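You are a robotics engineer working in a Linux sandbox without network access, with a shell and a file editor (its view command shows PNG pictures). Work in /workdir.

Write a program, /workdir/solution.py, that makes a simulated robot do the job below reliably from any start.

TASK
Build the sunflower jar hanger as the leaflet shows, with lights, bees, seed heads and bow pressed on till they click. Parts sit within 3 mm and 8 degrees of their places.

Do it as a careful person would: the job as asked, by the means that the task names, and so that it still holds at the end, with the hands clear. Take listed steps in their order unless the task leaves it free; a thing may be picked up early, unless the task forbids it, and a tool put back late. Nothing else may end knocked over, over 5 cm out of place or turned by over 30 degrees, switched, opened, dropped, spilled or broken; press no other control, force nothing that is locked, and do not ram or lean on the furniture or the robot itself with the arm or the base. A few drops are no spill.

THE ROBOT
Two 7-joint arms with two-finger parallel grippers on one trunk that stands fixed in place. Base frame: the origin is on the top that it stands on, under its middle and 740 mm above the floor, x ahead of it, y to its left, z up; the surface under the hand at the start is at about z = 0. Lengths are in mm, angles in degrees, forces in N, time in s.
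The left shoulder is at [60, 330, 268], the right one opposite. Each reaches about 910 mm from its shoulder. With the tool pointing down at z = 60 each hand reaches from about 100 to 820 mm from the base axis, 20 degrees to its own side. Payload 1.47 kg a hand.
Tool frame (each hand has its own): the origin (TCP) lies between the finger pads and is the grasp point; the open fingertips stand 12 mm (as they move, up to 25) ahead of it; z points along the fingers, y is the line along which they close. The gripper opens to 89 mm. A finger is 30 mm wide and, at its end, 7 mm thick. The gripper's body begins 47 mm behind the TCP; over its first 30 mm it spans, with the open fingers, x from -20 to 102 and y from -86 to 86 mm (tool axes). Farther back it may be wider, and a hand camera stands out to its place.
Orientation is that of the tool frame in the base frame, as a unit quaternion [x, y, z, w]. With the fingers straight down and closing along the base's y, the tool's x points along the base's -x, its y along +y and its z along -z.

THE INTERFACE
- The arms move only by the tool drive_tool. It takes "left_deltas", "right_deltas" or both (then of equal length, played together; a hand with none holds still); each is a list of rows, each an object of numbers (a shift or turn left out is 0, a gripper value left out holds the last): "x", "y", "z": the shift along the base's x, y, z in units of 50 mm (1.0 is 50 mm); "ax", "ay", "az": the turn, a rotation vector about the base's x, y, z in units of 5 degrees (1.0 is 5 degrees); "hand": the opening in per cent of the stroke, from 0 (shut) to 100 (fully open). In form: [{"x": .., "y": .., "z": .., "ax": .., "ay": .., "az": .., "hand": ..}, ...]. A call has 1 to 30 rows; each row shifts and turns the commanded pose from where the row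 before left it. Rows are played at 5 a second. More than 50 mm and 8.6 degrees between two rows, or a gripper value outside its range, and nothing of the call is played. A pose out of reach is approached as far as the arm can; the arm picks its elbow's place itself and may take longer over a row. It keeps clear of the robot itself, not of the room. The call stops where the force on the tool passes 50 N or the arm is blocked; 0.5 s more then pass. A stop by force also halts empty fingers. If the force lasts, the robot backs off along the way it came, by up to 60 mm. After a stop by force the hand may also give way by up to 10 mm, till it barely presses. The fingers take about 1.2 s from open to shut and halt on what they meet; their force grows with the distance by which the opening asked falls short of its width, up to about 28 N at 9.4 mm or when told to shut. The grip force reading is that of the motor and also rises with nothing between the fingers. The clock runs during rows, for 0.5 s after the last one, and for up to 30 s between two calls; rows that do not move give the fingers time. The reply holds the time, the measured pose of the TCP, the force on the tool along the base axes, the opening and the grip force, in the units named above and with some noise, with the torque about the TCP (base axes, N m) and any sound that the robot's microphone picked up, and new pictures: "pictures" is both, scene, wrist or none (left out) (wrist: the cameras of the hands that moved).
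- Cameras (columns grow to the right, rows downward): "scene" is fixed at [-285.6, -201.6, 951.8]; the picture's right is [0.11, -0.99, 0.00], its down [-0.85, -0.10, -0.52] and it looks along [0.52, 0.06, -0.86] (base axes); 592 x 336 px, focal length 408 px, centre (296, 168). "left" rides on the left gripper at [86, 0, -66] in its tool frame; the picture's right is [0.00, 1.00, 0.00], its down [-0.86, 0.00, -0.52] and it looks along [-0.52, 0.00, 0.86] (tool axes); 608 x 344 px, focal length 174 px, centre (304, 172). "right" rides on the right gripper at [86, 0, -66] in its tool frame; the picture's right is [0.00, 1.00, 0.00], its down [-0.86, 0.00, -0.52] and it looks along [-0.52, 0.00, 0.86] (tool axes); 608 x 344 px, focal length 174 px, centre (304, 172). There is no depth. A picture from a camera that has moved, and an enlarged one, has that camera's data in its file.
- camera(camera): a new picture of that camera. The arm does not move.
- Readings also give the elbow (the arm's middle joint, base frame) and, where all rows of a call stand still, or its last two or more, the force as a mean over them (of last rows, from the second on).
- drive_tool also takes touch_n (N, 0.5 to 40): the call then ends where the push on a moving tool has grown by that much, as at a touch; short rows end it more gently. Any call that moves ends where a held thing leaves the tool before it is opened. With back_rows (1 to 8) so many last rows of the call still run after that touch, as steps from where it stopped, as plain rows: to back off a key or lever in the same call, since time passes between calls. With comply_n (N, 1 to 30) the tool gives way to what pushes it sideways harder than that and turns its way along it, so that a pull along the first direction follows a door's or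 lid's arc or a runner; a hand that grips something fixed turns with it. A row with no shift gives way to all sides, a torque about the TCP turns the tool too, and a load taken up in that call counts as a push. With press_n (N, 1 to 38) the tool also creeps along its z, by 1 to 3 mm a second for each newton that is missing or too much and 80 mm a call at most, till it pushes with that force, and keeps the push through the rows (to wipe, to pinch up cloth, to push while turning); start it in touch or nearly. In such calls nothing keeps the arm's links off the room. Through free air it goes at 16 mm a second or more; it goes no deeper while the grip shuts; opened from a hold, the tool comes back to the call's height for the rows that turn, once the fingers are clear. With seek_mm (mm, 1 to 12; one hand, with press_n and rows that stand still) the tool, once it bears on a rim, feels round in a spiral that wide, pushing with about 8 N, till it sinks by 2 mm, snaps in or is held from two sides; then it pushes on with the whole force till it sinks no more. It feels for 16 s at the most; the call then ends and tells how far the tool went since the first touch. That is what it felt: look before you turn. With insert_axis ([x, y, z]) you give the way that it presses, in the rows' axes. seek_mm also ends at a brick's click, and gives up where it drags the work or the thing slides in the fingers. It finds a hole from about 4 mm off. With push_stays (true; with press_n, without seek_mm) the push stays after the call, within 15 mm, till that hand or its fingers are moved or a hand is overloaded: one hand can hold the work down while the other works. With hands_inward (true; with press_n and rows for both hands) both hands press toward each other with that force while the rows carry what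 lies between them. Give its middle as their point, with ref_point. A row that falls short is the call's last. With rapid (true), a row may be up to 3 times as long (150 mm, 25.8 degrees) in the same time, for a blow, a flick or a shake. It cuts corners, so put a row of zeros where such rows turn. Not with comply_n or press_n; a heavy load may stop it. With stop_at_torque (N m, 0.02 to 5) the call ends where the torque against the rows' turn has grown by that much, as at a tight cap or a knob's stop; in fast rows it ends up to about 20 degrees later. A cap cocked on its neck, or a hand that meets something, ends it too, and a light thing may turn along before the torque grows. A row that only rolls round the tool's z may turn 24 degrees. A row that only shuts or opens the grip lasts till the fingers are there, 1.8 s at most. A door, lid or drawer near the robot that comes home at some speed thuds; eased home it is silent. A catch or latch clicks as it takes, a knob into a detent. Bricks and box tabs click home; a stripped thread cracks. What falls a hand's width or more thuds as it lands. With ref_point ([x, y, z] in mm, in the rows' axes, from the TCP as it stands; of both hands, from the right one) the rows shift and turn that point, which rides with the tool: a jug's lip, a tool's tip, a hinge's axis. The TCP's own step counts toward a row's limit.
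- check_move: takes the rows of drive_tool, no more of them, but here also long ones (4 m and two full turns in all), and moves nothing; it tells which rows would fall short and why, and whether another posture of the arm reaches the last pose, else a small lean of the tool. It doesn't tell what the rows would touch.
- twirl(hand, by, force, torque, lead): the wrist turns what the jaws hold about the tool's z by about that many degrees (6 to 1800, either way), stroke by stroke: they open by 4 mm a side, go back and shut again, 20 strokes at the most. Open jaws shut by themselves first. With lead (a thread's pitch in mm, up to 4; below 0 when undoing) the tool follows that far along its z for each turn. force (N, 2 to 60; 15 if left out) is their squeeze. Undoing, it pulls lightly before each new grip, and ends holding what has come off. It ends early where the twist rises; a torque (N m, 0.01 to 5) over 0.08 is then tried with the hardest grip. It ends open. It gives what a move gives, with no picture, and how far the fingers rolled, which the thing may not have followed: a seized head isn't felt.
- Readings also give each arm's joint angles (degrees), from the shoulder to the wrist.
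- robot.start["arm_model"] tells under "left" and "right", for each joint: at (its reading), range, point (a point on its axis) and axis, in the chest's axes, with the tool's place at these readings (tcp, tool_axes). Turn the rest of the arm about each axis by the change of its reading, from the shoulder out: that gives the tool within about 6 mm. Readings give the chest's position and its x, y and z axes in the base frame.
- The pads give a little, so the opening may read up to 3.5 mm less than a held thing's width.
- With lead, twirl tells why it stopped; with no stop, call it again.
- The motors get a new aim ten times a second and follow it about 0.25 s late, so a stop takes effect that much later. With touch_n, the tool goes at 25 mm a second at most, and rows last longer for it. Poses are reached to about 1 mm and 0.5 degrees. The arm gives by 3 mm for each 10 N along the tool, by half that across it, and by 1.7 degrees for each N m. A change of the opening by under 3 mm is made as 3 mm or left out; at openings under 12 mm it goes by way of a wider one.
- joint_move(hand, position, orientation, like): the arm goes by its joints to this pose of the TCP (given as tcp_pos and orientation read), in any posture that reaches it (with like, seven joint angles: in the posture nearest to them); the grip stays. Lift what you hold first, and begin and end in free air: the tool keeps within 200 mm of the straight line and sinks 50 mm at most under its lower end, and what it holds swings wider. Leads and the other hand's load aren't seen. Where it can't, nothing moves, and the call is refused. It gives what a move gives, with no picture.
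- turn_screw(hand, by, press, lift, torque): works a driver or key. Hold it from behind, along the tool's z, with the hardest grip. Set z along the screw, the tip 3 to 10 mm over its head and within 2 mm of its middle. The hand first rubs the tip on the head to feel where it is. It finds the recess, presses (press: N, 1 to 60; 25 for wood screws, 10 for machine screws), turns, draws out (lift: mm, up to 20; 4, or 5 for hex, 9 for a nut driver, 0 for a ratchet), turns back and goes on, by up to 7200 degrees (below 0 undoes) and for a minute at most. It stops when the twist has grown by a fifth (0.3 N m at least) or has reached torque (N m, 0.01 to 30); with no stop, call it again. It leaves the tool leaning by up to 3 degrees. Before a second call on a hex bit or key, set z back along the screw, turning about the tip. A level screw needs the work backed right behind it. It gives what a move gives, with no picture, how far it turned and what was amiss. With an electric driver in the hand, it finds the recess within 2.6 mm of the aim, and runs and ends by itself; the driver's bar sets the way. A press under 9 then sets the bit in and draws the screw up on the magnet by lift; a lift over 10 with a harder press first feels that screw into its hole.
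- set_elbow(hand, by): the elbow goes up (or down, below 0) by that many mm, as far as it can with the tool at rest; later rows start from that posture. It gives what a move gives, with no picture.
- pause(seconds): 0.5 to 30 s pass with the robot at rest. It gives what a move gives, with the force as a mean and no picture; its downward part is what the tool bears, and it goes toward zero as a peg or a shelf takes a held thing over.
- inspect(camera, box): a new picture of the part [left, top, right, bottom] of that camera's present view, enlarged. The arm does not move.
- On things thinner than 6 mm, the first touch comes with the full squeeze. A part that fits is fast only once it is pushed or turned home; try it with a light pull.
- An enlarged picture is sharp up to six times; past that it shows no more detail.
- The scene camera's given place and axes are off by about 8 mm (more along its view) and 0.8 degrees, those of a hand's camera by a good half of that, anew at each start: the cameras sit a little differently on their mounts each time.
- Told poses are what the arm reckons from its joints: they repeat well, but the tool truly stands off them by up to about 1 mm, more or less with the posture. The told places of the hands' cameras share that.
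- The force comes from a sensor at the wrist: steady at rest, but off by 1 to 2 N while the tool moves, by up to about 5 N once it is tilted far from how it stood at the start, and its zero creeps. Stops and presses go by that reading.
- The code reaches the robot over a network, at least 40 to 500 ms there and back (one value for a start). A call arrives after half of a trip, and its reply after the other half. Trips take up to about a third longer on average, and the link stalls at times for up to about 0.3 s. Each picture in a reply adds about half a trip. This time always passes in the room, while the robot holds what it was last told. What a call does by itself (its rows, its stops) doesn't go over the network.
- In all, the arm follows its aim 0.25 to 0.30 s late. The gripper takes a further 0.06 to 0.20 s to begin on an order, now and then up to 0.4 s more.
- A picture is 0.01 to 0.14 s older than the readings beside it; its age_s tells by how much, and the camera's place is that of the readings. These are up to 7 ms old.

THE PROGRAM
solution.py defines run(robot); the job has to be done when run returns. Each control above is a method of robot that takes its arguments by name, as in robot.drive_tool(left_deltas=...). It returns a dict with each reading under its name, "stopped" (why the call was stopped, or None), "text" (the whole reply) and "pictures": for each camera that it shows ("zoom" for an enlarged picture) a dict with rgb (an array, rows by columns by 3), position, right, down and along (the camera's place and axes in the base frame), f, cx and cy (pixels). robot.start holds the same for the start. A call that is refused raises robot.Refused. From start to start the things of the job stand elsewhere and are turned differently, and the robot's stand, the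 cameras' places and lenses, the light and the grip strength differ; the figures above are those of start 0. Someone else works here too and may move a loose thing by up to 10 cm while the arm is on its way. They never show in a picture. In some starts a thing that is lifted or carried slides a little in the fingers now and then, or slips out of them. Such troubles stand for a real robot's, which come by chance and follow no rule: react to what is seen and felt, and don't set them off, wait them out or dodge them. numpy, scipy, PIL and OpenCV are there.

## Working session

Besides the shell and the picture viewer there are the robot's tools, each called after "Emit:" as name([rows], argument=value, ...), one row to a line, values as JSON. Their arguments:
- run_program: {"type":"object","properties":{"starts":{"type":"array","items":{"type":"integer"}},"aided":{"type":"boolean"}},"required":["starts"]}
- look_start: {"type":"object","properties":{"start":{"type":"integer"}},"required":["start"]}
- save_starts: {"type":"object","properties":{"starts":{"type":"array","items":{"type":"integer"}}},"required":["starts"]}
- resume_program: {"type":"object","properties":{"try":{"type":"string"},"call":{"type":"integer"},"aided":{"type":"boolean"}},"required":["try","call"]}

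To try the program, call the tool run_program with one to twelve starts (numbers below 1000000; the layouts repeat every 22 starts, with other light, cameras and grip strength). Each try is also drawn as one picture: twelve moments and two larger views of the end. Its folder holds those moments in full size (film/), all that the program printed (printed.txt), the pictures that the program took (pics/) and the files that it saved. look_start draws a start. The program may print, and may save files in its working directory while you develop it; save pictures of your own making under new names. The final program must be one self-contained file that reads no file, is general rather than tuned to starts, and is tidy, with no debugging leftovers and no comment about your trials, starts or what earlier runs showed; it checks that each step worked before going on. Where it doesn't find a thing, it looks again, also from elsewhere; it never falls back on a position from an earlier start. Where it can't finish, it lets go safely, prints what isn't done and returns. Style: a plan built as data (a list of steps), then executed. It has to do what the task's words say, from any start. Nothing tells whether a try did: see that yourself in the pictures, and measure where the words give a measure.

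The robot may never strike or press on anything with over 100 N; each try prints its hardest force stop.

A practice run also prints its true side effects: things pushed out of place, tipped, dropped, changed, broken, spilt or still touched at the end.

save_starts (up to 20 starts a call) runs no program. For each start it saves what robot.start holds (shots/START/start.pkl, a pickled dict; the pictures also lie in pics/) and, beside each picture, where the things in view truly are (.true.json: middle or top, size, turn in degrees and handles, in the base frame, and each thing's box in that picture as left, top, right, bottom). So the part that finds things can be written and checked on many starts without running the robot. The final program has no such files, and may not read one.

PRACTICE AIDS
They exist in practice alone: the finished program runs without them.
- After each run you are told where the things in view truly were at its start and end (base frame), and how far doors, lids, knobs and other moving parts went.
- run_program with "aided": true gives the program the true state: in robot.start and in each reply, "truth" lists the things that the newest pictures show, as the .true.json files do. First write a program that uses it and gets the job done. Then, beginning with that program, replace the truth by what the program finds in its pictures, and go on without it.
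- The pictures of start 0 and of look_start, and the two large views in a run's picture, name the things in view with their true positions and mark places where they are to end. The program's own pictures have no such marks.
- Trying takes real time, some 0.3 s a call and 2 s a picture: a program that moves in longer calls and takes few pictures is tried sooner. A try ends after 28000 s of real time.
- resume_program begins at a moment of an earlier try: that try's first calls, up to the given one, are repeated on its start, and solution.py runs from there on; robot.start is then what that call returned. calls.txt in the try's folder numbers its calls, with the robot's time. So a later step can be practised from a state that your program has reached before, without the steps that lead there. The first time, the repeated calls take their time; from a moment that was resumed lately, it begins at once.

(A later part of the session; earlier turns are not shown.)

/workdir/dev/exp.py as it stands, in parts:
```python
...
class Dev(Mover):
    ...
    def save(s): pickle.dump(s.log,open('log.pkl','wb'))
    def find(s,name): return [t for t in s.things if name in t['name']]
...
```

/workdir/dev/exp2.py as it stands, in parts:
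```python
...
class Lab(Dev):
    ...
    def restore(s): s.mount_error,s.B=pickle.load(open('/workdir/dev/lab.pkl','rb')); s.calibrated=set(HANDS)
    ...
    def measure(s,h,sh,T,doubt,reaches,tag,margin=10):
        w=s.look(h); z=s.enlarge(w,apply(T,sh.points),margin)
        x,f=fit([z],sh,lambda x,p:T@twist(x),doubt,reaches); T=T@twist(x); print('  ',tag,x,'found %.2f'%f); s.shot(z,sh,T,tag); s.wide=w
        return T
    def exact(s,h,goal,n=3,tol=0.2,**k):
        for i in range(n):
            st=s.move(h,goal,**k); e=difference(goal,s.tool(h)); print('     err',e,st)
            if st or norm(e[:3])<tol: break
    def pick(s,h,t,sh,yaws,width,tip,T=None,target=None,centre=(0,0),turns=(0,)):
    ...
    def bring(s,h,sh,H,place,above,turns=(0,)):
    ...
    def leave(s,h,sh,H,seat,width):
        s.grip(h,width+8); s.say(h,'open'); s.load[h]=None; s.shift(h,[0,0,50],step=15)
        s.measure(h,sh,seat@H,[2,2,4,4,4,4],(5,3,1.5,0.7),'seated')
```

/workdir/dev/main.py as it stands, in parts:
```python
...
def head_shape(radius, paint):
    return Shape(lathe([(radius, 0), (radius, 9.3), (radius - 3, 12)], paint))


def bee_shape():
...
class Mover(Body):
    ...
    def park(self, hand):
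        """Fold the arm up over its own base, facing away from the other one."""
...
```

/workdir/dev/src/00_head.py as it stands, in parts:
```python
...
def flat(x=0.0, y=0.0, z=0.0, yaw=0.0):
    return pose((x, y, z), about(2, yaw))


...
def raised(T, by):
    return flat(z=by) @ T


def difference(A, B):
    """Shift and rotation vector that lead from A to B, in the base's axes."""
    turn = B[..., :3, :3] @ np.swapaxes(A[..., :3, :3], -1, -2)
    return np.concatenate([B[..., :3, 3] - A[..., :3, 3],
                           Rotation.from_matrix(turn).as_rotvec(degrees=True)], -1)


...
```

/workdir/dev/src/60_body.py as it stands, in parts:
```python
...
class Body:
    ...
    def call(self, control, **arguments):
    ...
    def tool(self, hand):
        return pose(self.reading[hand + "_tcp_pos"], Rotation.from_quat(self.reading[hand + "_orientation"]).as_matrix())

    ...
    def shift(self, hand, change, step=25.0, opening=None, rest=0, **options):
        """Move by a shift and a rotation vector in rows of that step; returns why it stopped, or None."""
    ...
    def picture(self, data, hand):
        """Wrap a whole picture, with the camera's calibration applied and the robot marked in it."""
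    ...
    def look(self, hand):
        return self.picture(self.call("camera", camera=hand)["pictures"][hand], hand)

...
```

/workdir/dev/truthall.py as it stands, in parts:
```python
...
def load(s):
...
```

```bash
cd /workdir; cat dev/src/60_body.py dev/src/70_mover.py dev/exp.py dev/exp2.py dev/build.py; cat solution.py
```

```text
# ---------------------------------------------------------------- driving the robot

class Body:
    """The robot's controls, in poses and mm."""

    def __init__(self, robot):
        self.robot, self.reading = robot, robot.start
        self.mount_error = {hand: np.eye(4) for hand in HANDS}
        self.calibrated = set()

    def call(self, control, **arguments):
        try:
            reply = getattr(self.robot, control)(**arguments)
        except self.robot.Refused as refusal:
            raise Trouble(f"{control} was refused: {refusal}") from None
        if "left_tcp_pos" in reply:
            self.reading = reply
        return reply

    def tool(self, hand):
        return pose(self.reading[hand + "_tcp_pos"], Rotation.from_quat(self.reading[hand + "_orientation"]).as_matrix())

    def joints(self, hand):
        return np.array(self.reading[hand + "_joint angles"], float)

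    def opening(self, hand):
        return float(self.reading[hand + "_grip_width"])

    def force(self, hand):
        return np.array(self.reading[hand + "_wrist_force"], float)

    def balls(self, hand, q=None):
        """Balls that fill that arm and its hand, as it stands or in the posture q."""
        frames, places, tools = chain(hand, self.joints(hand) if q is None else q)
        pads, rest = hand_balls(self.opening(hand))
        small = np.vstack([rest, pads[::5]])
        return np.vstack([np.c_[link_balls(frames, places)[0], ARM_BALLS[:, 4]],
                          np.c_[apply(tools[0], small[:, :3]), small[:, 3]]])

    def shift(self, hand, change, step=25.0, opening=None, rest=0, **options):
        """Move by a shift and a rotation vector in rows of that step; returns why it stopped, or None."""
        change = np.r_[change, np.zeros(6 - len(change))]
        count = int(np.clip(np.ceil(max(norm(change[:3]) / step, norm(change[3:]) / 6)), 1, 30 - rest))
        row = dict(zip(("x", "y", "z", "ax", "ay", "az"), (change / count / np.repeat([50, 5], 3)).tolist()))
        if opening is not None:
            row["hand"] = float(np.clip(100 * opening / STROKE, 0, 100))
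        return self.call("drive_tool", **{hand + "_deltas": [row] * count + [{}] * rest}, **options)["stopped"]

    def move(self, hand, goal, **options):
        return self.shift(hand, difference(self.tool(hand), goal), **options)

    def grip(self, hand, opening):
        self.shift(hand, [], opening=opening)
        return self.opening(hand)

    def swing(self, hand, q):
        """Go by the joints to that posture; returns why it stopped, or None."""
        T = chain(hand, q)[2][0]
        return self.call("joint_move", hand=hand, position=T[:3, 3].tolist(), like=q.tolist(),
                         orientation=Rotation.from_matrix(T[:3, :3]).as_quat().tolist())["stopped"]

    def picture(self, data, hand):
        """Wrap a whole picture, with the camera's calibration applied and the robot marked in it."""
        axes = np.column_stack([data["right"], data["down"], data["along"]])
        camera = pose(data["position"], Rotation.from_matrix(axes).as_matrix())
        p = Picture(data["rgb"], camera, data["f"], np.array([data["cx"], data["cy"]]) - 0.5)
        if hand in HANDS:
            p.hand, p.tool, p.opening = hand, camera @ inverse(CAMERA_MOUNT), self.opening(hand)
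            p.camera = camera @ self.mount_error[hand]
            p.hide_fingers(1.0 if hand in self.calibrated else 7.0)
        for arm in HANDS:
            balls = self.balls(arm)
            p.hide_balls(balls[:12 if arm == hand else None] * [1, 1, 1, 0.85])
        p.hide_balls(FIXED_BALLS * [1, 1, 1, 0.8])
        colours = p.rgb[::2, ::2][p.hidden[::2, ::2] == 0]
        grey = colours[greyish(colours / np.array([153.0, 146.0, 152.0]), 0.13)]
        p.white = np.median(grey, 0) if len(grey) > 500 else np.array([153.0, 146.0, 152.0])
        return p

    def look(self, hand):
        return self.picture(self.call("camera", camera=hand)["pictures"][hand], hand)

    def enlarge(self, whole, points=None, margin=0.0, zoom=6.0, tiles=1):
        """The part of the present view round the points, pieced together from enlarged pictures."""
        size = np.array(whole.hidden.shape[::-1])
        low, high = np.zeros(2), size
        if points is not None:
            pixels, spread = whole.project(points), margin * whole.scale(points)[:, None]
            ahead = pixels[:, 0] > -1e4
            if not ahead.any():
                return whole
            low = np.clip((pixels - spread)[ahead].min(0), 0, size - 8)
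            high = np.clip((pixels + spread)[ahead].max(0), low + 8, size)
        zoom = min(zoom, tiles / ((high - low) / size).max())
        if zoom < 1.3:
            return whole
        tile = np.ceil(size / zoom - 1e-6).astype(int)
        count = np.minimum(np.ceil((high - low) / tile - 1e-6), tiles).astype(int)
        span = np.minimum(count * tile, size)
        corner = np.clip(np.round((low + high - span) / 2), 0, size - span).astype(int)
        k = (size / tile).min()
        part = np.s_[corner[1]:corner[1] + span[1], corner[0]:corner[0] + span[0]]
        rgb, hidden = (cv2.resize(a[part], None, fx=k, fy=k) for a in (whole.rgb, whole.hidden))
        result = replace(whole, rgb=rgb.copy(), hidden=hidden, f=whole.f * k, centre=(whole.centre - corner + 0.5) * k - 0.5)
        for index in np.ndindex(*count):
            start = corner + np.minimum(index * tile, span - tile)
            if whole.hidden[start[1]:start[1] + tile[1], start[0]:start[0] + tile[0]].mean() > 0.95:
                continue
            data = self.call("inspect", camera=whole.hand, box=np.r_[start, start + tile].tolist())["pictures"]["zoom"]
            factor = result.f / data["f"]
            warp = np.c_[factor * np.eye(2), result.centre - factor * (np.array([data["cx"], data["cy"]]) - 0.5)]
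            piece = cv2.warpAffine(data["rgb"], warp, rgb.shape[1::-1], flags=cv2.INTER_CUBIC, borderMode=cv2.BORDER_REPLICATE)
            inside = cv2.warpAffine(np.ones_like(data["rgb"][..., 0]), warp, rgb.shape[1::-1], flags=cv2.INTER_NEAREST)
            gain = np.array(cv2.mean(rgb, inside)[:3]) / np.maximum(cv2.mean(piece, inside)[:3], 1)
            cv2.copyTo(cv2.transform(piece, np.diag(gain)), inside, result.rgb)
        return result
class Mover(Body):
    """Takes the hands from place to place without touching anything."""

    def __init__(self, robot):
        super().__init__(robot)
        self.leaflet = None
        self.load = {hand: None for hand in HANDS}
        self.parked = set()

    def obstacles(self, without):
        return np.zeros((0, 3))

    def space(self, hand, opening=None, without=None, load=None):
        other = OTHER[hand]
        return Space(hand, self.leaflet, self.balls(other), self.obstacles(without),
                     self.opening(hand) if opening is None else opening, self.load[hand] if load is None else load)

    def travel(self, hand, q):
        way = self.space(hand).route(self.joints(hand), q)
        if way is None:
            raise Trouble(f"there is no free way for the {hand} arm")
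        self.parked.discard(hand)
        for a, b in zip(way, way[1:]):
            for leg in short_legs(hand, a, b):
                stopped = self.swing(hand, leg)
                if stopped:
                    raise Trouble(f"the {hand} arm was stopped on its way: {stopped}")

    def park(self, hand):
        """Fold the arm up over its own base, facing away from the other one."""
        if hand in self.parked:
            return
        side = 1 if hand == "left" else -1
        q7 = self.joints(hand)[6]
        options = np.array([np.array([side * out, q2, 0, q4, 0, 180 - q2 - q4, 0]) * SENSE[hand] + [0, 0, 0, 0, 0, 0, q7]
                            for out in (70, 90, 110, 50, 130, 150, 30) for q2, q4 in ((-20, 115), (-5, 100), (-35, 125))])
        gap = self.space(hand).arm_gap(options)
        self.travel(hand, options[np.argmax(np.minimum(gap, 15))])
        self.parked.add(hand)

    def view(self, hand, point, distance, slopes=(0, 15, 30), yaws=range(0, 360, 30)):
        """Aim the hand's camera at the point, as steeply as can be; returns whether that was possible."""
        options = [(yaw, slope) for slope in slopes for yaw in yaws]
        tools = []
        for yaw, slope in options:
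            R = downward(yaw, slope - 31.1)
            tools.append(pose(point - R @ (CAMERA_MOUNT[:3, 3] + distance * CAMERA_MOUNT[:3, 2]), R))
        costs, q = self.space(hand).reach(tools, self.joints(hand), rise=0)
        costs += np.abs(np.array(options)[:, 1]) / 30
        if np.isinf(costs.min()):
            return False
        self.travel(hand, q[np.argmin(costs)])
        return True
import sys,pickle,time; sys.path.insert(0,'/workdir/dev')
from main import *
import truthall
np.set_printoptions(suppress=True,linewidth=200,precision=2)
class Dev(Mover):
    def __init__(s,robot,start,extra=()):
        super().__init__(robot); s.log=[]
        s.things=truthall.load(start)+list(extra)
        s.leaflet=flat(536,-198,0,0)
    def obstacles(s,without):
        out=[]
        for t in s.things:
            if t is without: continue
            if 'board' in t['name']:
                out.append(apply(flat(*t['centre'][:2],-0.5,t['yaw'])@flat(9.5),BOARD.cloud)); continue
            a,b,c=t['size']; c=t['foot_top_z'][1] if 'foot_top_z' in t else c
            if t.get('tilt',0)>45: a=b=34
            g=np.array([[x,y,c] for x in np.linspace(-a/2,a/2,int(a/6)+2) for y in np.linspace(-b/2,b/2,int(b/6)+2)])
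            if 'board' in t['name']: g[:,2]=25
            out.append(apply(flat(*t['centre'][:2],0,t['yaw']),g))
        return np.vstack(out)
    def keep(s,p,tag):
        s.log.append(dict(tag=tag,rgb=p.rgb,camera=p.camera,f=p.f,centre=p.centre,hand=p.hand,tool=p.tool,opening=p.opening,white=p.white,hidden=p.hidden.astype(bool),read={k:v for k,v in s.reading.items() if k not in('pictures','text','arm_model')}))
        return p
    def save(s): pickle.dump(s.log,open('log.pkl','wb'))
    def find(s,name): return [t for t in s.things if name in t['name']]
def pic(d):
    p=Picture(d['rgb'],d['camera'].copy(),d['f'],d['centre'],d['hand'],d['tool'],d['opening']); p.hidden=d['hidden'].astype(np.uint8); p.white=d.get('white'); p.tag=d['tag']; p.read=d['read']; return p
def pics(run): return [pic(d) for d in pickle.load(open(f'/workdir/runs/{run}/log.pkl','rb'))]
def guess_white(p):
    a=p.rgb[p.hidden==0].astype(float); l=np.log(a+5); c=l-l.mean(1,keepdims=True)
    g=a[(norm(c)<0.12)&(a.mean(1)>70)]
    return np.median(g,0) if len(g)>0.08*len(a) else np.array([150,148,155.])
def overlay(p,shape,T,scale=2,margin=6,thick=1):
    q=p.crop(apply(T,shape.points),margin,1e9)
    if q is None: return np.zeros((10,10,3),np.uint8)
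    pts,px,n,i,o=edges(q,shape,T,2.5)
    im=cv2.resize(q.rgb[...,::-1],None,fx=scale,fy=scale,interpolation=cv2.INTER_CUBIC)
    for a in px: cv2.circle(im,tuple(np.int32(((a+0.5)*scale-0.5)*16)),10*thick,(255,0,255),-1,cv2.LINE_AA,4)
    return im
from exp import *
def thing(n,x,y,size,yaw=0): return dict(name=n,centre=[x,y,size[2]/2],size=size,yaw=yaw)
EXTRA=[thing('bow',265.5,154,[60,60,15],169),thing('red',295.4,-511.1,[36,36,12]),thing('brown',424.4,-445.6,[28,28,12]),thing('bee',446.3,31.6,[32,19,15],202),thing('bee',450,-9,[32,19,15]),thing('rack',383,160,[40,180,16])]
class Lab(Dev):
    def __init__(s,robot):
        super().__init__(robot,1,EXTRA); s.B={}; s.n=0
    def say(s,h,tag=''):
        r=s.reading; print('   ',tag,'t',r['t'],np.array(r[h+'_tcp_pos']),'F',r[h+'_wrist_force'],'T',r[h+'_torque'],'w',r[h+'_grip_width'],r[h+'_grip_force'],[l for l in r['text'].split('\n') if not l.startswith(('left_','right_','chest','t:','truth','true')) and len(l)<400])
    def calibrate(s,h,views):
        B=flat(286,-204,0,-93.8); V=[]
        for yaw,slope in views:
            if s.view(h,apply(B,[0,0,12]),230,[slope],[yaw]):
                w=s.keep(s.look(h),'cal'); V.append(s.keep(s.enlarge(w,apply(B,BOARD.points[::9]),8,4,2),'calz'))
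        def place(x,p): return p.camera@inverse(twist(x[:6]))@inverse(p.camera)@B@flat(x[6],x[7],x[9],x[8])
        x,found=fit(V,BOARD,place,[5,5,5,1,1,1,20,20,5,0.02],(12,6,3,1.5,0.7,0.7))
        print('cal',h,x,found); s.mount_error[h]=twist(x[:6]); s.calibrated.add(h); s.B[h]=B@flat(x[6],x[7],x[9],x[8])
    def dump(s): pickle.dump((s.mount_error,s.B),open('/workdir/dev/lab.pkl','wb'))
    def restore(s): s.mount_error,s.B=pickle.load(open('/workdir/dev/lab.pkl','rb')); s.calibrated=set(HANDS)
    def shot(s,p,sh,T,tag):
        s.n+=1; s.keep(p,tag); im=overlay(p,sh,T,1,25,1); cv2.imwrite('o%02d_%s.png'%(s.n,tag),im)
    def measure(s,h,sh,T,doubt,reaches,tag,margin=10):
        w=s.look(h); z=s.enlarge(w,apply(T,sh.points),margin)
        x,f=fit([z],sh,lambda x,p:T@twist(x),doubt,reaches); T=T@twist(x); print('  ',tag,x,'found %.2f'%f); s.shot(z,sh,T,tag); s.wide=w
        return T
    def exact(s,h,goal,n=3,tol=0.2,**k):
        for i in range(n):
            st=s.move(h,goal,**k); e=difference(goal,s.tool(h)); print('     err',e,st)
            if st or norm(e[:3])<tol: break
    def pick(s,h,t,sh,yaws,width,tip,T=None,target=None,centre=(0,0),turns=(0,)):
        T=flat(*t['centre'][:2],0,t['yaw']) if T is None else T
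        Gs=[pose([*centre,tip+fingertip(width)],downward(y)) for y in yaws]
        c,q=s.space(h,width+12,t).reach([T@G for G in Gs],s.joints(h))
        if target is not None: c=c+np.min([s.space(h,width+6,t).reach([raised(target@flat(yaw=a)@G,16) for G in Gs])[0] for a in turns],0)
        print('pick',t['name'],c); k=np.argmin(c); G=Gs[k]; assert c[k]<99
        s.travel(h,q[k]); s.grip(h,max(width+14,60))
        T=s.measure(h,sh,T,[5,5,.5,.2,.2,8],(6,3,1.5,0.7),'table'); T=flat(*T[:2,3],0,yaw_of(T))
        s.move(h,raised(T@G,22),opening=width+12); s.exact(h,T@G,2,0.4,step=8,touch_n=4); s.say(h,'down')
        s.grip(h,0); s.say(h,'shut')
        T=s.measure(h,sh,T,[2,2,1,2,2,4],(3,1.5,0.7),'gripped'); H=inverse(s.tool(h))@T; print('   nominal->gripped',difference(inverse(G),H))
        s.things.remove(t); s.shift(h,[0,0,60]); s.say(h,'up')
        T=s.measure(h,sh,s.tool(h)@H,[2,2,2,4,4,4],(3,1.5,0.7),'lifted')
        s.load[h]=np.c_[apply(H,sh.points[::25]),np.full(len(sh.points[::25]),3.)]
        return inverse(s.tool(h))@T
    def bring(s,h,sh,H,place,above,turns=(0,)):
        goals=[raised(s.B[h]@place@flat(yaw=a)@inverse(H),above+5) for a in turns]
        c,q=s.space(h).reach(goals,s.joints(h),rise=40); k=np.argmin(c); print('bring',c); assert c[k]<99
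        s.travel(h,q[k]); s.move(h,raised(goals[k],10))
        T=s.measure(h,sh,s.tool(h)@H,[2,2,2,4,4,4],(3,1.5,0.7),'above'); H=inverse(s.tool(h))@T
        w=s.wide; w.hide(apply(T,sh.points)); B=s.B[h]
        z=s.enlarge(w,apply(B@place,[[0,0,0]]),70,3)
        for V in ([w],[z],[w,z]):
            x,f=fit(V,BOARD,lambda x,p:B@twist(x),[3,3,1,.1,.1,1],(3,1.5,0.7)); print('   board',x,'%.2f'%f,'target',apply(B@twist(x)@place,[0,0,0]))
        s.B[h]=B@twist(x); s.shot(z,BOARD,s.B[h],'board')
        return s.B[h]@place@flat(yaw=turns[k])@inverse(H),H
    def leave(s,h,sh,H,seat,width):
        s.grip(h,width+8); s.say(h,'open'); s.load[h]=None; s.shift(h,[0,0,50],step=15)
        s.measure(h,sh,seat@H,[2,2,4,4,4,4],(5,3,1.5,0.7),'seated')
import glob,sys,shutil
s='\n\n'.join(open(f).read().rstrip('\n')+'\n' for f in sorted(glob.glob('/workdir/dev/src/*.py')))
open('/workdir/dev/main.py','w').write(s)
if 'final' in sys.argv: open('/workdir/solution.py','w').write(s)
import sys; sys.path.insert(0,'/workdir/dev')
from exp2 import *
def run(robot):
    d=Lab(robot)
    try:
        d.park('right'); d.calibrate('left',[(-20,25),(-130,25),(-70,10)]); d.park('left')
        h='right'; d.calibrate(h,[(20,25),(130,25),(70,0)]); d.dump()
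        sh=leaf_shape(); place=flat(68,64,12,20)
        H=d.pick(h,d.find('leaf')[1],sh,[0,180],26,1.8)
        seat,H=d.bring(h,sh,H,place,9,(0,180))
        d.exact(h,raised(seat,15),1); d.exact(h,raised(seat,11),3)
        for z in (8,6,3,0,-1,-2):
            d.exact(h,raised(seat,z),1,step=1.5,touch_n=5); d.say(h,z)
        d.leave(h,sh,H,seat,26)
    finally: d.save()
```

View /workdir/v/leaflet_full.png

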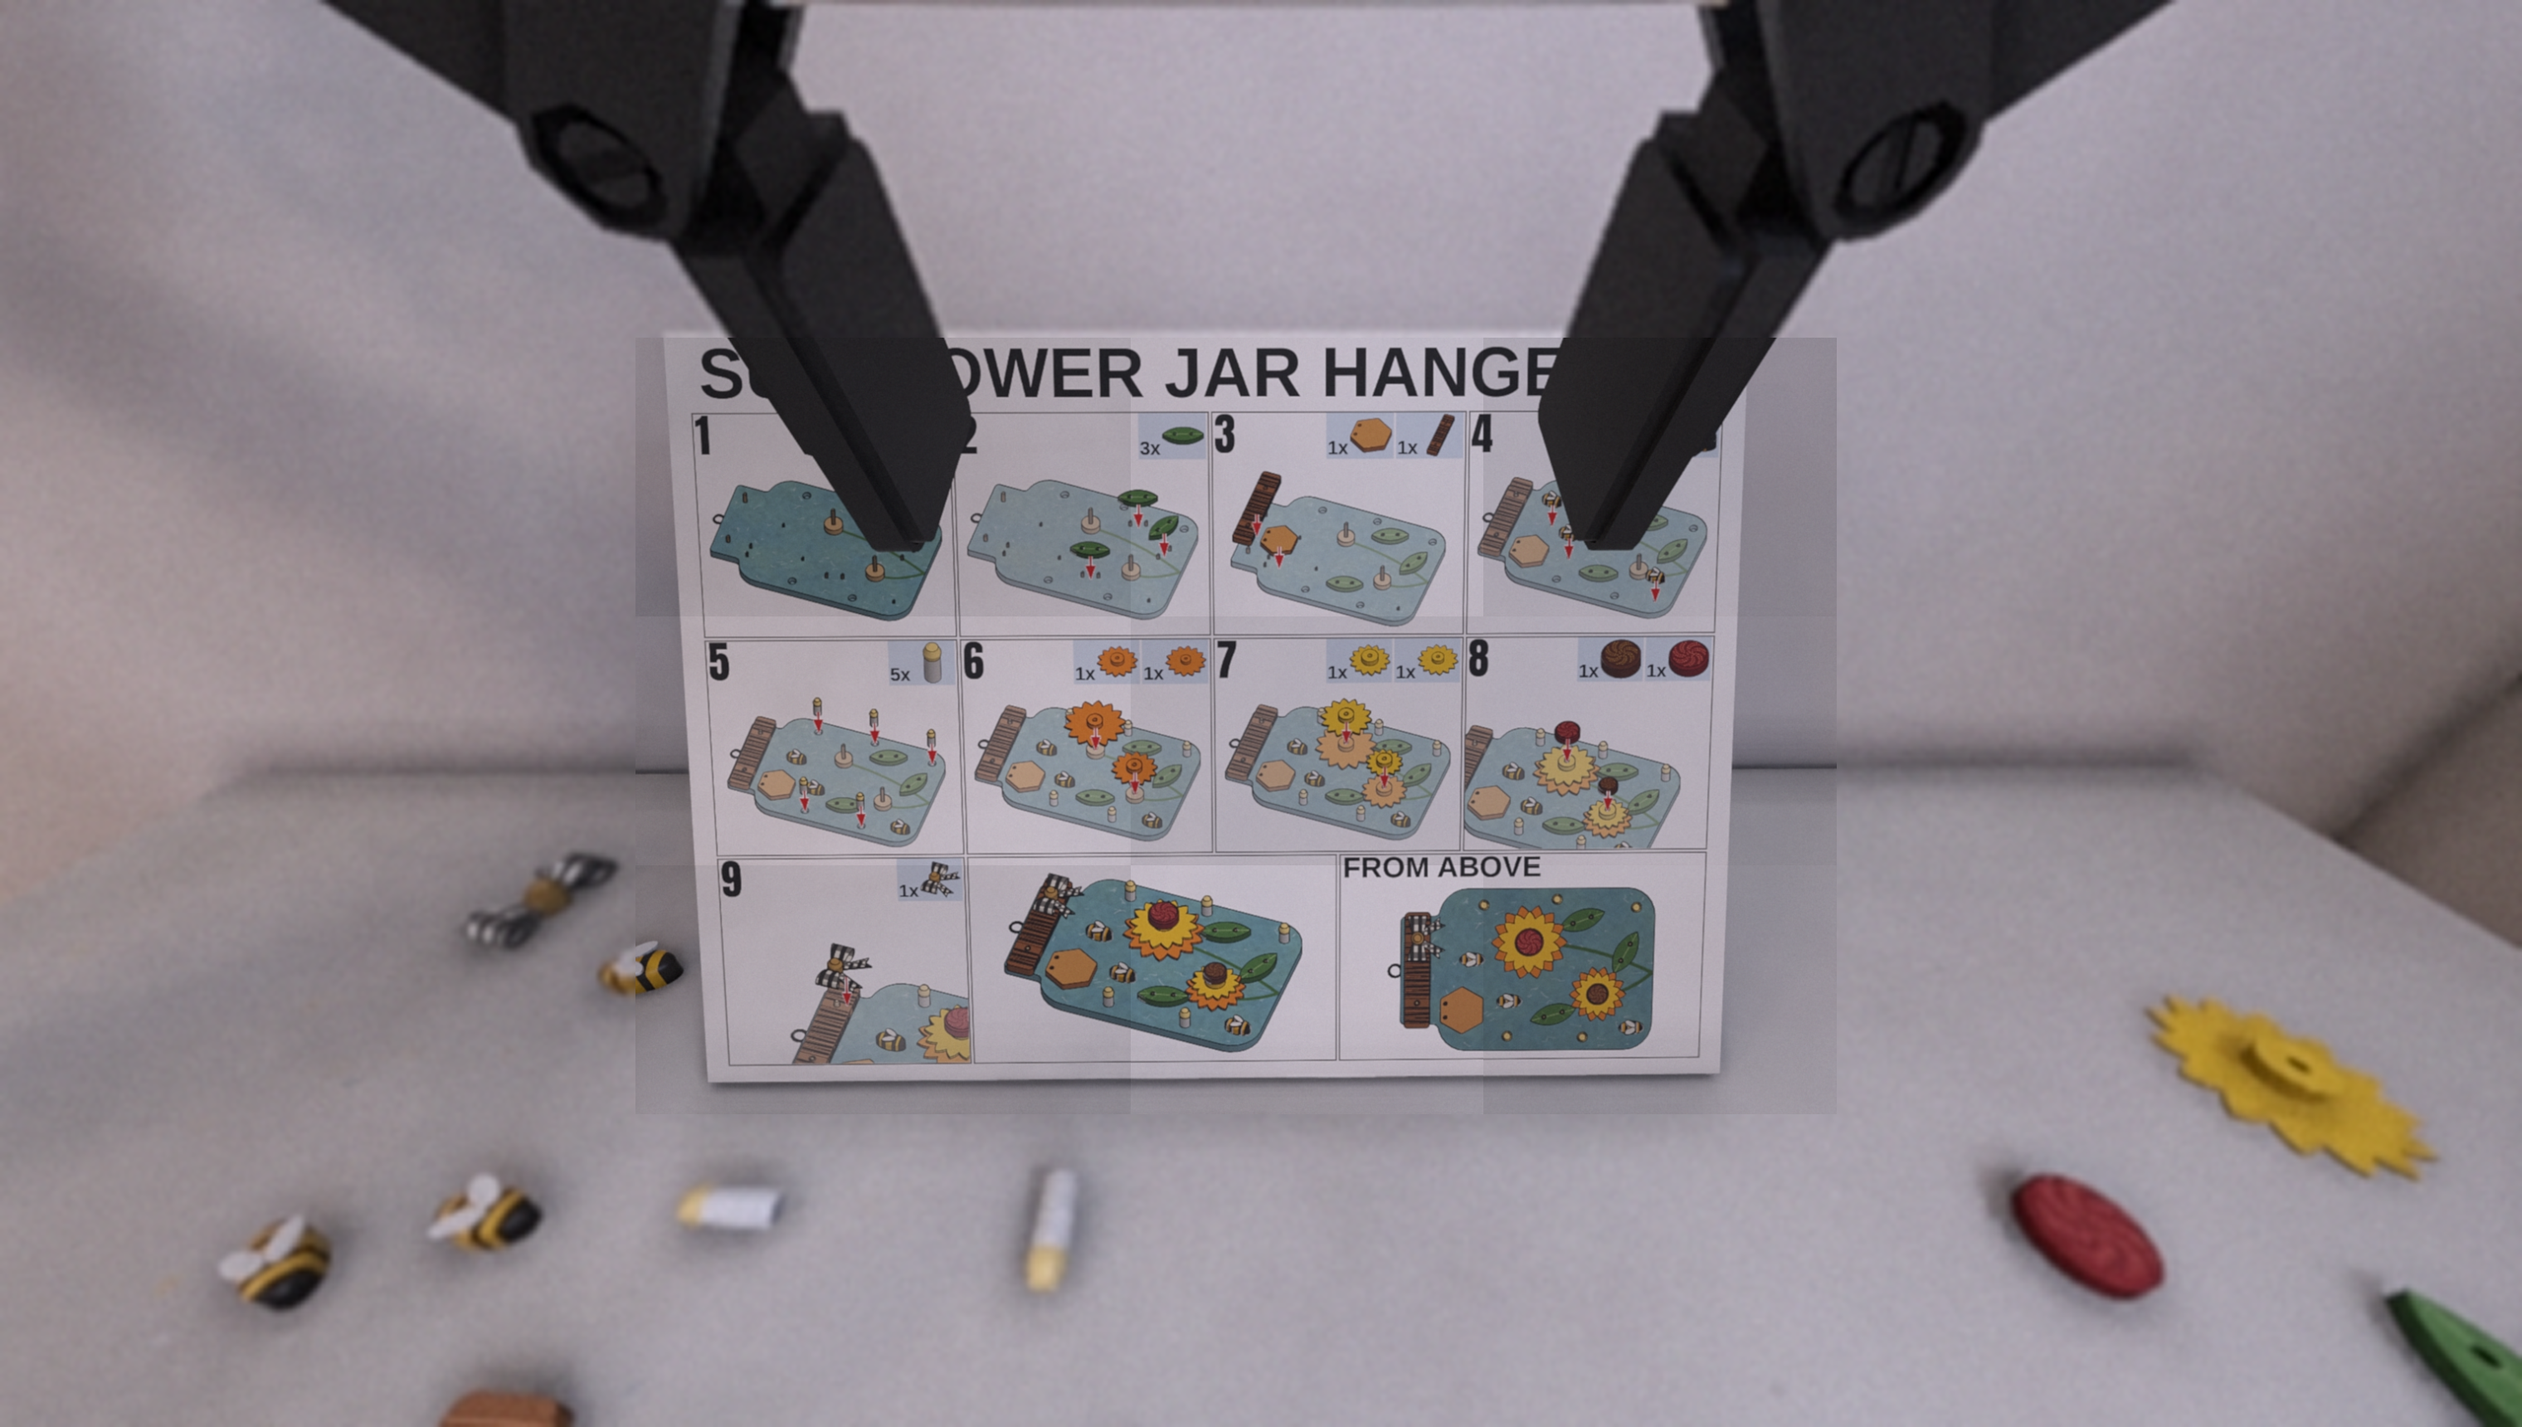

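```bash
cd /workdir; cat runs/009_start1/calls.txt | cut -c1-150 | tail -75; cat dev/truthall.py; python3 -c "
import sys; sys.path.insert(0,'dev')
import truthall
for t in truthall.load(1): print(t)
"
```

```text
1 2.0 s joint_move
2 4.0 s joint_move
3 5.9 s joint_move
4 6.1 s camera
5 6.5 s inspect
6 6.8 s inspect
7 7.2 s inspect
8 7.5 s inspect
9 8.9 s joint_move
10 12.3 s joint_move
11 15.7 s joint_move
12 16.1 s camera
13 16.4 s inspect
14 16.8 s inspect
15 17.1 s inspect
16 17.5 s inspect
17 19.5 s joint_move
18 19.8 s camera
19 20.1 s inspect
20 20.4 s inspect
21 22.6 s joint_move
22 24.2 s joint_move
23 26.8 s joint_move
24 29.0 s joint_move
25 31.2 s joint_move
26 31.4 s camera
27 31.8 s inspect
28 32.1 s inspect
29 32.5 s inspect
30 32.8 s inspect
31 36.2 s joint_move
32 39.5 s joint_move
33 39.7 s camera
34 40.0 s inspect
35 40.4 s inspect
36 40.8 s inspect
37 41.1 s inspect
38 43.6 s joint_move
39 43.8 s camera
40 44.1 s inspect
41 44.5 s inspect
42 46.9 s joint_move
43 48.2 s drive_tool
44 48.5 s camera
45 48.9 s inspect
46 50.1 s drive_tool
47 51.9 s drive_tool
48 52.9 s drive_tool
49 54.4 s drive_tool
50 54.7 s camera
51 55.0 s inspect
52 56.5 s drive_tool
53 56.7 s camera
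54 57.0 s inspect
55 59.3 s joint_move
56 60.5 s drive_tool
57 60.7 s camera
58 61.0 s inspect
59 61.4 s inspect
60 62.5 s drive_tool
61 63.5 s drive_tool
62 64.4 s drive_tool
63 65.4 s drive_tool
64 66.5 s drive_tool
65 67.7 s drive_tool
66 68.8 s drive_tool
67 70.0 s drive_tool
68 70.9 s drive_tool
69 71.9 s drive_tool
70 73.2 s drive_tool
71 74.7 s drive_tool
72 75.0 s camera
73 75.3 s inspect
import json,glob,collections
def load(s):
    out=[]
    for f in glob.glob(f'/workdir/shots/{s}/pics/*.true.json'):
        d=json.load(open(f))
        for t in d['things']:
            k=(t['name'],tuple(t.get('centre',t.get('top',[]))))
            if k not in [(o['name'],tuple(o.get('centre',o.get('top',[])))) for o in out]: out.append(t)
        for k in d: 
            if k not in('things','time_s'): print('KEY',k,d[k])
    return out
if __name__=='__main__':
  for s in range(22):
    T=load(s)
    print(s,dict(collections.Counter(t['name'] for t in T)))
  for s in (1,3,12,21):
    print(s)
    for t in load(s): print('  ',{k:v for k,v in t.items() if k!='box'})
{'name': 'jar shaped board', 'centre': [287.0, -195.0, 27.0], 'size': [338.0, 210.0, 53.0], 'yaw': -94.0, 'tilt': 0, 'foot_top_z': [0.0, 53.0], 'box': [221, 140, 355, 226]}
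{'name': 'wooden leaf', 'centre': [579.0, -492.0, 5.0], 'size': [60.0, 26.0, 9.0], 'yaw': 87.0, 'tilt': 0, 'foot_top_z': [0.0, 9.0], 'box': [372, 61, 394, 71]}
{'name': 'wooden leaf', 'centre': [360.0, -567.0, 5.0], 'size': [60.0, 26.0, 9.0], 'yaw': 175.0, 'tilt': 0, 'foot_top_z': [0.0, 9.0], 'box': [419, 128, 430, 150]}
{'name': 'wooden leaf', 'centre': [607.0, -681.0, 5.0], 'size': [60.0, 26.0, 9.0], 'yaw': -30.0, 'tilt': 0, 'foot_top_z': [0.0, 9.0], 'box': [443, 43, 448, 56]}
{'name': 'large orange petal ring', 'centre': [190.0, -546.0, 6.0], 'size': [96.0, 94.0, 12.0], 'yaw': -101.0, 'tilt': 0, 'foot_top_z': [0.0, 12.0], 'box': [424, 186, 448, 215]}
{'name': 'large yellow petal ring', 'centre': [470.0, -547.0, 6.0], 'size': [80.0, 78.0, 12.0], 'yaw': -93.0, 'tilt': 0, 'foot_top_z': [0.0, 12.0], 'box': [394, 88, 424, 115]}
{'name': 'small orange petal ring', 'centre': [327.0, -694.0, 6.0], 'size': [72.0, 70.0, 12.0], 'yaw': 91.0, 'tilt': 0, 'foot_top_z': [0.0, 12.0], 'box': [461, 133, 488, 159]}
{'name': 'small yellow petal ring', 'centre': [679.0, -507.0, 6.0], 'size': [58.0, 57.0, 12.0], 'yaw': 163.0, 'tilt': 0, 'foot_top_z': [0.0, 12.0]}
{'name': 'raffia band', 'centre': [266.0, 64.0, 6.0], 'size': [32.0, 150.0, 11.0], 'yaw': -93.0, 'tilt': 0, 'foot_top_z': [0.0, 11.0], 'box': [178, 173, 192, 233]}
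{'name': 'welcome plate', 'centre': [457.0, 156.0, 5.0], 'size': [61.0, 54.0, 9.0], 'yaw': -179.0, 'tilt': 0, 'foot_top_z': [0.0, 9.0], 'box': [134, 124, 157, 147]}
{'name': 'peg light', 'centre': [453.0, 276.0, 6.0], 'size': [13.0, 13.0, 34.0], 'yaw': 34.0, 'tilt': 89, 'foot_top_z': [-2.0, 14.0], 'box': [93, 136, 106, 147]}
{'name': 'peg light', 'centre': [209.0, 100.0, 6.0], 'size': [13.0, 13.0, 34.0], 'yaw': 100.0, 'tilt': 89, 'foot_top_z': [-2.0, 14.0], 'box': [168, 220, 176, 234]}
{'name': 'peg light', 'centre': [524.0, 230.0, 6.0], 'size': [13.0, 13.0, 34.0], 'yaw': 59.0, 'tilt': 89, 'foot_top_z': [-2.0, 14.0]}
{'name': 'peg light', 'centre': [573.0, 127.0, 6.0], 'size': [13.0, 13.0, 34.0], 'yaw': 148.0, 'tilt': 89, 'foot_top_z': [-2.0, 14.0], 'box': [149, 89, 161, 97]}
{'name': 'peg light', 'centre': [317.0, 209.0, 6.0], 'size': [13.0, 13.0, 34.0], 'yaw': 116.0, 'tilt': 89, 'foot_top_z': [-2.0, 14.0], 'box': [122, 184, 131, 197]}
{'name': 'resin bee', 'centre': [578.0, 215.0, 7.0], 'size': [32.0, 19.0, 15.0], 'yaw': -160.0, 'tilt': 0, 'foot_top_z': [0.0, 15.0]}
```

```bash
cd /workdir; python3 -c "
import cv2
a=cv2.imread('v/leaflet_full.png')
b=a[1050:1290,1200:2020]
cv2.imwrite('v/tmp.png',cv2.resize(b,None,fx=2.2,fy=2.2,interpolation=cv2.INTER_CUBIC))
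"; ls v | head -80
```

```text
a.png
b.png
c.png
leaflet_full.png
tmp.png
```

View /workdir/v/tmp.png

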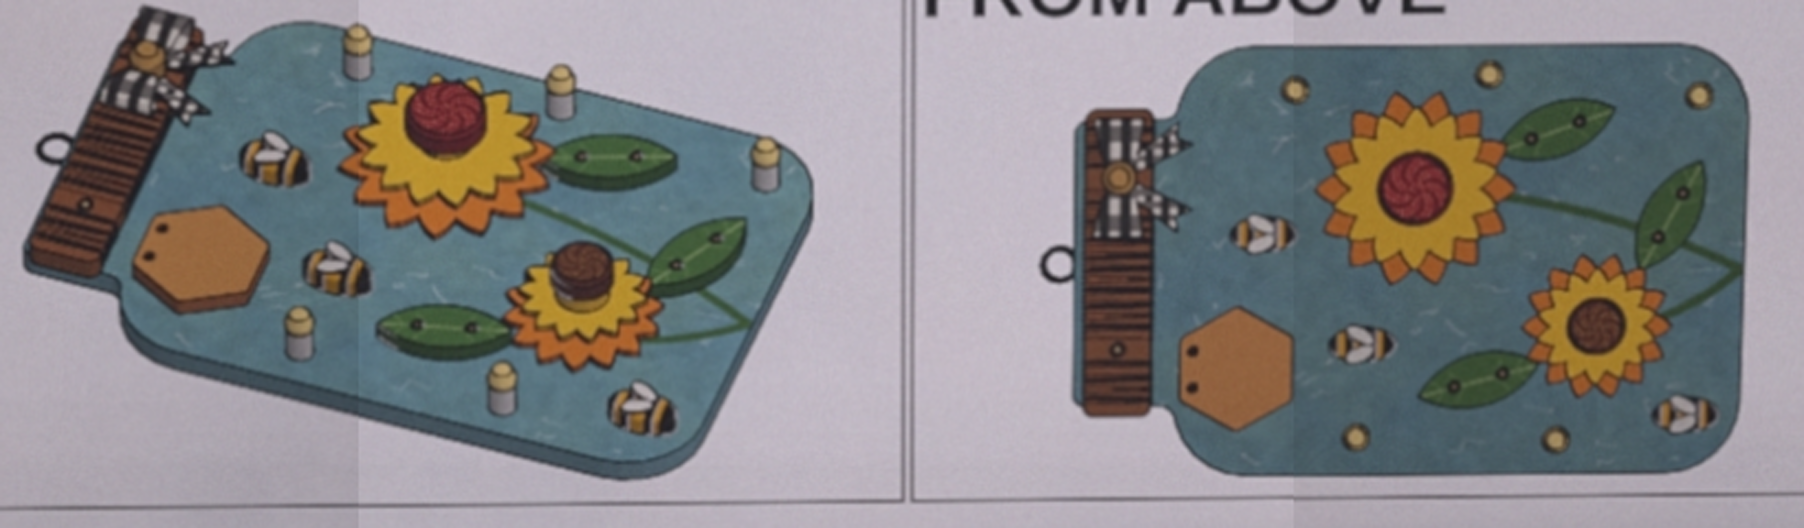

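```bash
cd /workdir; python3 - <<'E'
import re
s=open('dev/src/60_body.py').read()
s=s.replace('''    def look(self, hand):
        return self.picture(''','''    def look(self, hand):
        """A new picture, taken once the arm has come to rest."""
        self.call("pause", seconds=0.5)
        return self.picture(''')
open('dev/src/60_body.py','w').write(s)
E
python3 dev/build.py
cat >> dev/exp2.py <<'E'
    def press(s,h,seat,zs,touch=40):
        for z in zs:
            d=difference(s.tool(h),raised(seat,z)) if z==zs[0] else np.array([0,0,z-last,0,0,0]); last=z
            st=s.shift(h,d,step=1.0,rest=2,touch_n=touch); r=s.reading
            print('    z',z,'off',difference(seat,s.tool(h)),'F',r[h+'_wrist_force'],'w',r[h+'_grip_width'],st,[l for l in r['text'].split('\n') if not l.startswith(('left_','right_','chest','t:','truth','true')) and len(l)<400],[(k,v) for k,v in r.items() if 'sound' in k])
            if st: break
E
cat > solution.py <<'E'
import sys,time,traceback; sys.path.insert(0,'/workdir/dev')
from exp2 import *
def run(robot):
    d=Lab(robot); d.restore(); t0=time.time()
    try:
        h='right'
        sh=head_shape(18,'red'); place=flat(2,36,46,0)
        t=d.find('red')[0]
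        H=d.pick(h,t,sh,range(0,360,45),36,1.8)
        print('mount',difference(d.tool(h),d.wide.tool))
        seat,H=d.bring(h,sh,H,place,9,range(0,360,45))
        d.exact(h,raised(seat,12),1); d.exact(h,raised(seat,9),1)
        d.press(h,seat,[8,7,6,5,4,3,2,1,0,-1,-2,-3,-4,-5,-6,-8])
        d.measure(h,sh,d.tool(h)@H,[2,2,4,4,4,4],(5,3,1.5,0.7),'pressed')
        d.leave(h,sh,H,seat,36)
        d.park(h); h='left'
        sh=bee_shape(); place=flat(-70,14,12,0)
        t=d.find('bee')[1]
        H=d.pick(h,t,sh,[0,180],17,1.8)
        print('mount',difference(d.tool(h),d.wide.tool))
        seat,H=d.bring(h,sh,H,place,9)
        d.exact(h,raised(seat,12),1); d.exact(h,raised(seat,7),1)
        d.press(h,seat,[6,5,4,3,2,1,0,-1,-2,-3,-4,-5,-6,-8])
        d.measure(h,sh,d.tool(h)@H,[2,2,4,4,4,4],(5,3,1.5,0.7),'pressed')
        d.leave(h,sh,H,seat,17)
    finally: d.save(); print('real',time.time()-t0,'sim',d.reading['t'])
E
```

```text
(no output)
```

Emit:
resume_program(try="009_start1", call=38, aided=true)

```text
start 1: the program ran to its end; ended at 157 s after 97 calls; force stops 0; side effects: none; picture: runs/010_start1/film.png
truly, at the start (base frame, mm): jar shaped board middle [287.0, -195.0, 27.0], turned -94.0 degrees; wooden leaf middle [579.0, -492.0, 5.0], turned 87.0 degrees; wooden leaf middle [360.0, -567.0, 5.0], turned 175.0 degrees; wooden leaf middle [607.0, -681.0, 5.0], turned -30.0 degrees; large orange petal ring middle [190.0, -546.0, 6.0], turned -101.0 degrees; large yellow petal ring middle [470.0, -547.0, 6.0], turned -93.0 degrees; small orange petal ring middle [327.0, -694.0, 6.0], turned 91.0 degrees; small yellow petal ring middle [679.0, -507.0, 6.0], turned 163.0 degrees; raffia band middle [266.0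, 64.0, 6.0], turned -93.0 degrees; welcome plate middle [457.0, 156.0, 5.0], turned -179.0 degrees; peg light middle [453.0, 276.0, 6.0], turned 34.0 degrees; peg light middle [209.0, 100.0, 6.0], turned 100.0 degrees; peg light middle [524.0, 230.0, 6.0], turned 59.0 degrees; peg light middle [573.0, 127.0, 6.0], turned 148.0 degrees; peg light middle [317.0, 209.0, 6.0], turned 116.0 degrees; resin bee middle [578.0, 215.0, 7.0], turned -160.0 degrees
truly, at the end (base frame, mm): jar shaped board middle [288.0, -195.0, 27.0], turned -94.0 degrees; wooden leaf middle [579.0, -492.0, 5.0], turned 87.0 degrees; wooden leaf middle [360.0, -567.0, 5.0], turned 175.0 degrees; wooden leaf middle [607.0, -681.0, 5.0], turned -30.0 degrees; large orange petal ring middle [190.0, -546.0, 6.0], turned -101.0 degrees; large yellow petal ring middle [470.0, -547.0, 6.0], turned -93.0 degrees; small orange petal ring middle [327.0, -694.0, 6.0], turned 91.0 degrees; small yellow petal ring middle [679.0, -507.0, 6.0], turned 163.0 degrees; raffia band middle [266.0, 64.0, 6.0], turned -93.0 degrees; welcome plate middle [457.0, 156.0, 5.0], turned -179.0 degrees; peg light middle [453.0, 276.0, 6.0], turned 34.0 degrees; peg light middle [209.0, 100.0, 6.0], turned 100.0 degrees; peg light middle [524.0, 230.0, 6.0], turned 59.0 degrees; peg light middle [573.0, 127.0, 6.0], turned 148.0 degrees; resin bee middle [578.0, 215.0, 7.0], turned -160.0 degrees; resin bee middle [306.0, -135.0, 21.0], turned 87.0 degrees
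 -0.22  0.09] None
     err [-0.83 -0.14  0.55  0.18  0.18  0.09] None
    z 6 off [ 0.27  0.26  5.45 -0.31 -0.13  0.09] F [0.1, 0.0, 0.1] w 18.9 None ["left joints allow a turn about the tool's z of: [360.0, -60.0]"] []
    z 5 off [ 0.17  0.16  4.65 -0.31 -0.13  0.09] F [0.0, 0.1, 0.2] w 18.9 None ["left joints allow a turn about the tool's z of: [360.0, -60.0]"] []
    z 4 off [ 0.07  0.16  3.45 -0.31 -0.13  0.09] F [-0.1, 0.0, 0.1] w 18.9 None ["left joints allow a turn about the tool's z of: [360.0, -60.0]"] []
    z 3 off [ 0.07  0.26  2.55 -0.31 -0.13  0.09] F [-0.1, -0.1, 0.1] w 18.9 None ["left joints allow a turn about the tool's z of: [360.0, -60.0]"] []
    z 2 off [ 0.07 -0.04  1.45 -0.31 -0.13  0.09] F [-0.1, -0.1, 0.3] w 18.9 None ["left joints allow a turn about the tool's z of: [360.0, -60.0]"] []
    z 1 off [ 0.17 -0.24  1.05 -0.4  -0.21  0.09] F [0.0, -0.1, 1.9] w 18.9 None ["left joints allow a turn about the tool's z of: [360.0, -60.0]"] []
    z 0 off [ 0.17 -0.34  1.05 -0.4  -0.21  0.09] F [-0.2, 0.5, 2.8] w 18.9 None ["left joints allow a turn about the tool's z of: [360.0, -60.0]"] []
    z -1 off [ 0.17 -0.34  1.05 -0.39 -0.04  0.09] F [-0.7, 1.5, 5.0] w 18.9 None ["left joints allow a turn about the tool's z of: [360.0, -60.0]"] []
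    z -2 off [ 0.17 -0.34  0.95 -0.39 -0.04  0.09] F [-1.2, 2.7, 7.0] w 18.9 None ["left joints allow a turn about the tool's z of: [360.0, -60.0]"] []
    z -3 off [ 0.17 -0.34  0.95 -0.39 -0.04  0.09] F [-1.9, 3.7, 9.0] w 18.9 None ["left joints allow a turn about the tool's z of: [360.0, -60.0]"] []
    z -4 off [ 0.27 -0.24  0.85 -0.39 -0.04  0.09] F [-2.4, 4.6, 11.0] w 18.9 None ["left joints allow a turn about the tool's z of: [360.0, -60.0]"] []
    z -5 off [ 0.37 -0.24  0.85 -0.47 -0.12  0.09] F [-3.0, 5.6, 13.1] w 18.9 None ["left joints allow a turn about the tool's z of: [360.0, -60.0]"] []
    z -6 off [ 0.37 -0.54  0.55 -0.47 -0.12  0.09] F [-3.5, 6.1, 14.4] w 18.9 None ["left joints allow a turn about the tool's z of: [360.0, -60.0]"] []
    z -8 off [ 0.37 -1.04  0.05 -0.72 -0.2   0.09] F [-4.2, 6.3, 17.6] w 18.9 None ["left joints allow a turn about the tool's z of: [360.0, -60.0]"] []
   pressed [-1.12 -0.29  1.14 -0.56  4.68  0.11] found 0.59
    open t 153.3 [ 305.7 -134.9   40.2] F [0.0, 0.1, 0.3] T [-0.02, -0.01, 0.0] w 25.2 0.0 ["left joints allow a turn about the tool's z of: [360.0, -60.0]"]
   seated [0.6  0.16 1.57 0.03 0.15 0.23] found 0.75
real 111.3029272556305 sim 156.1
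```

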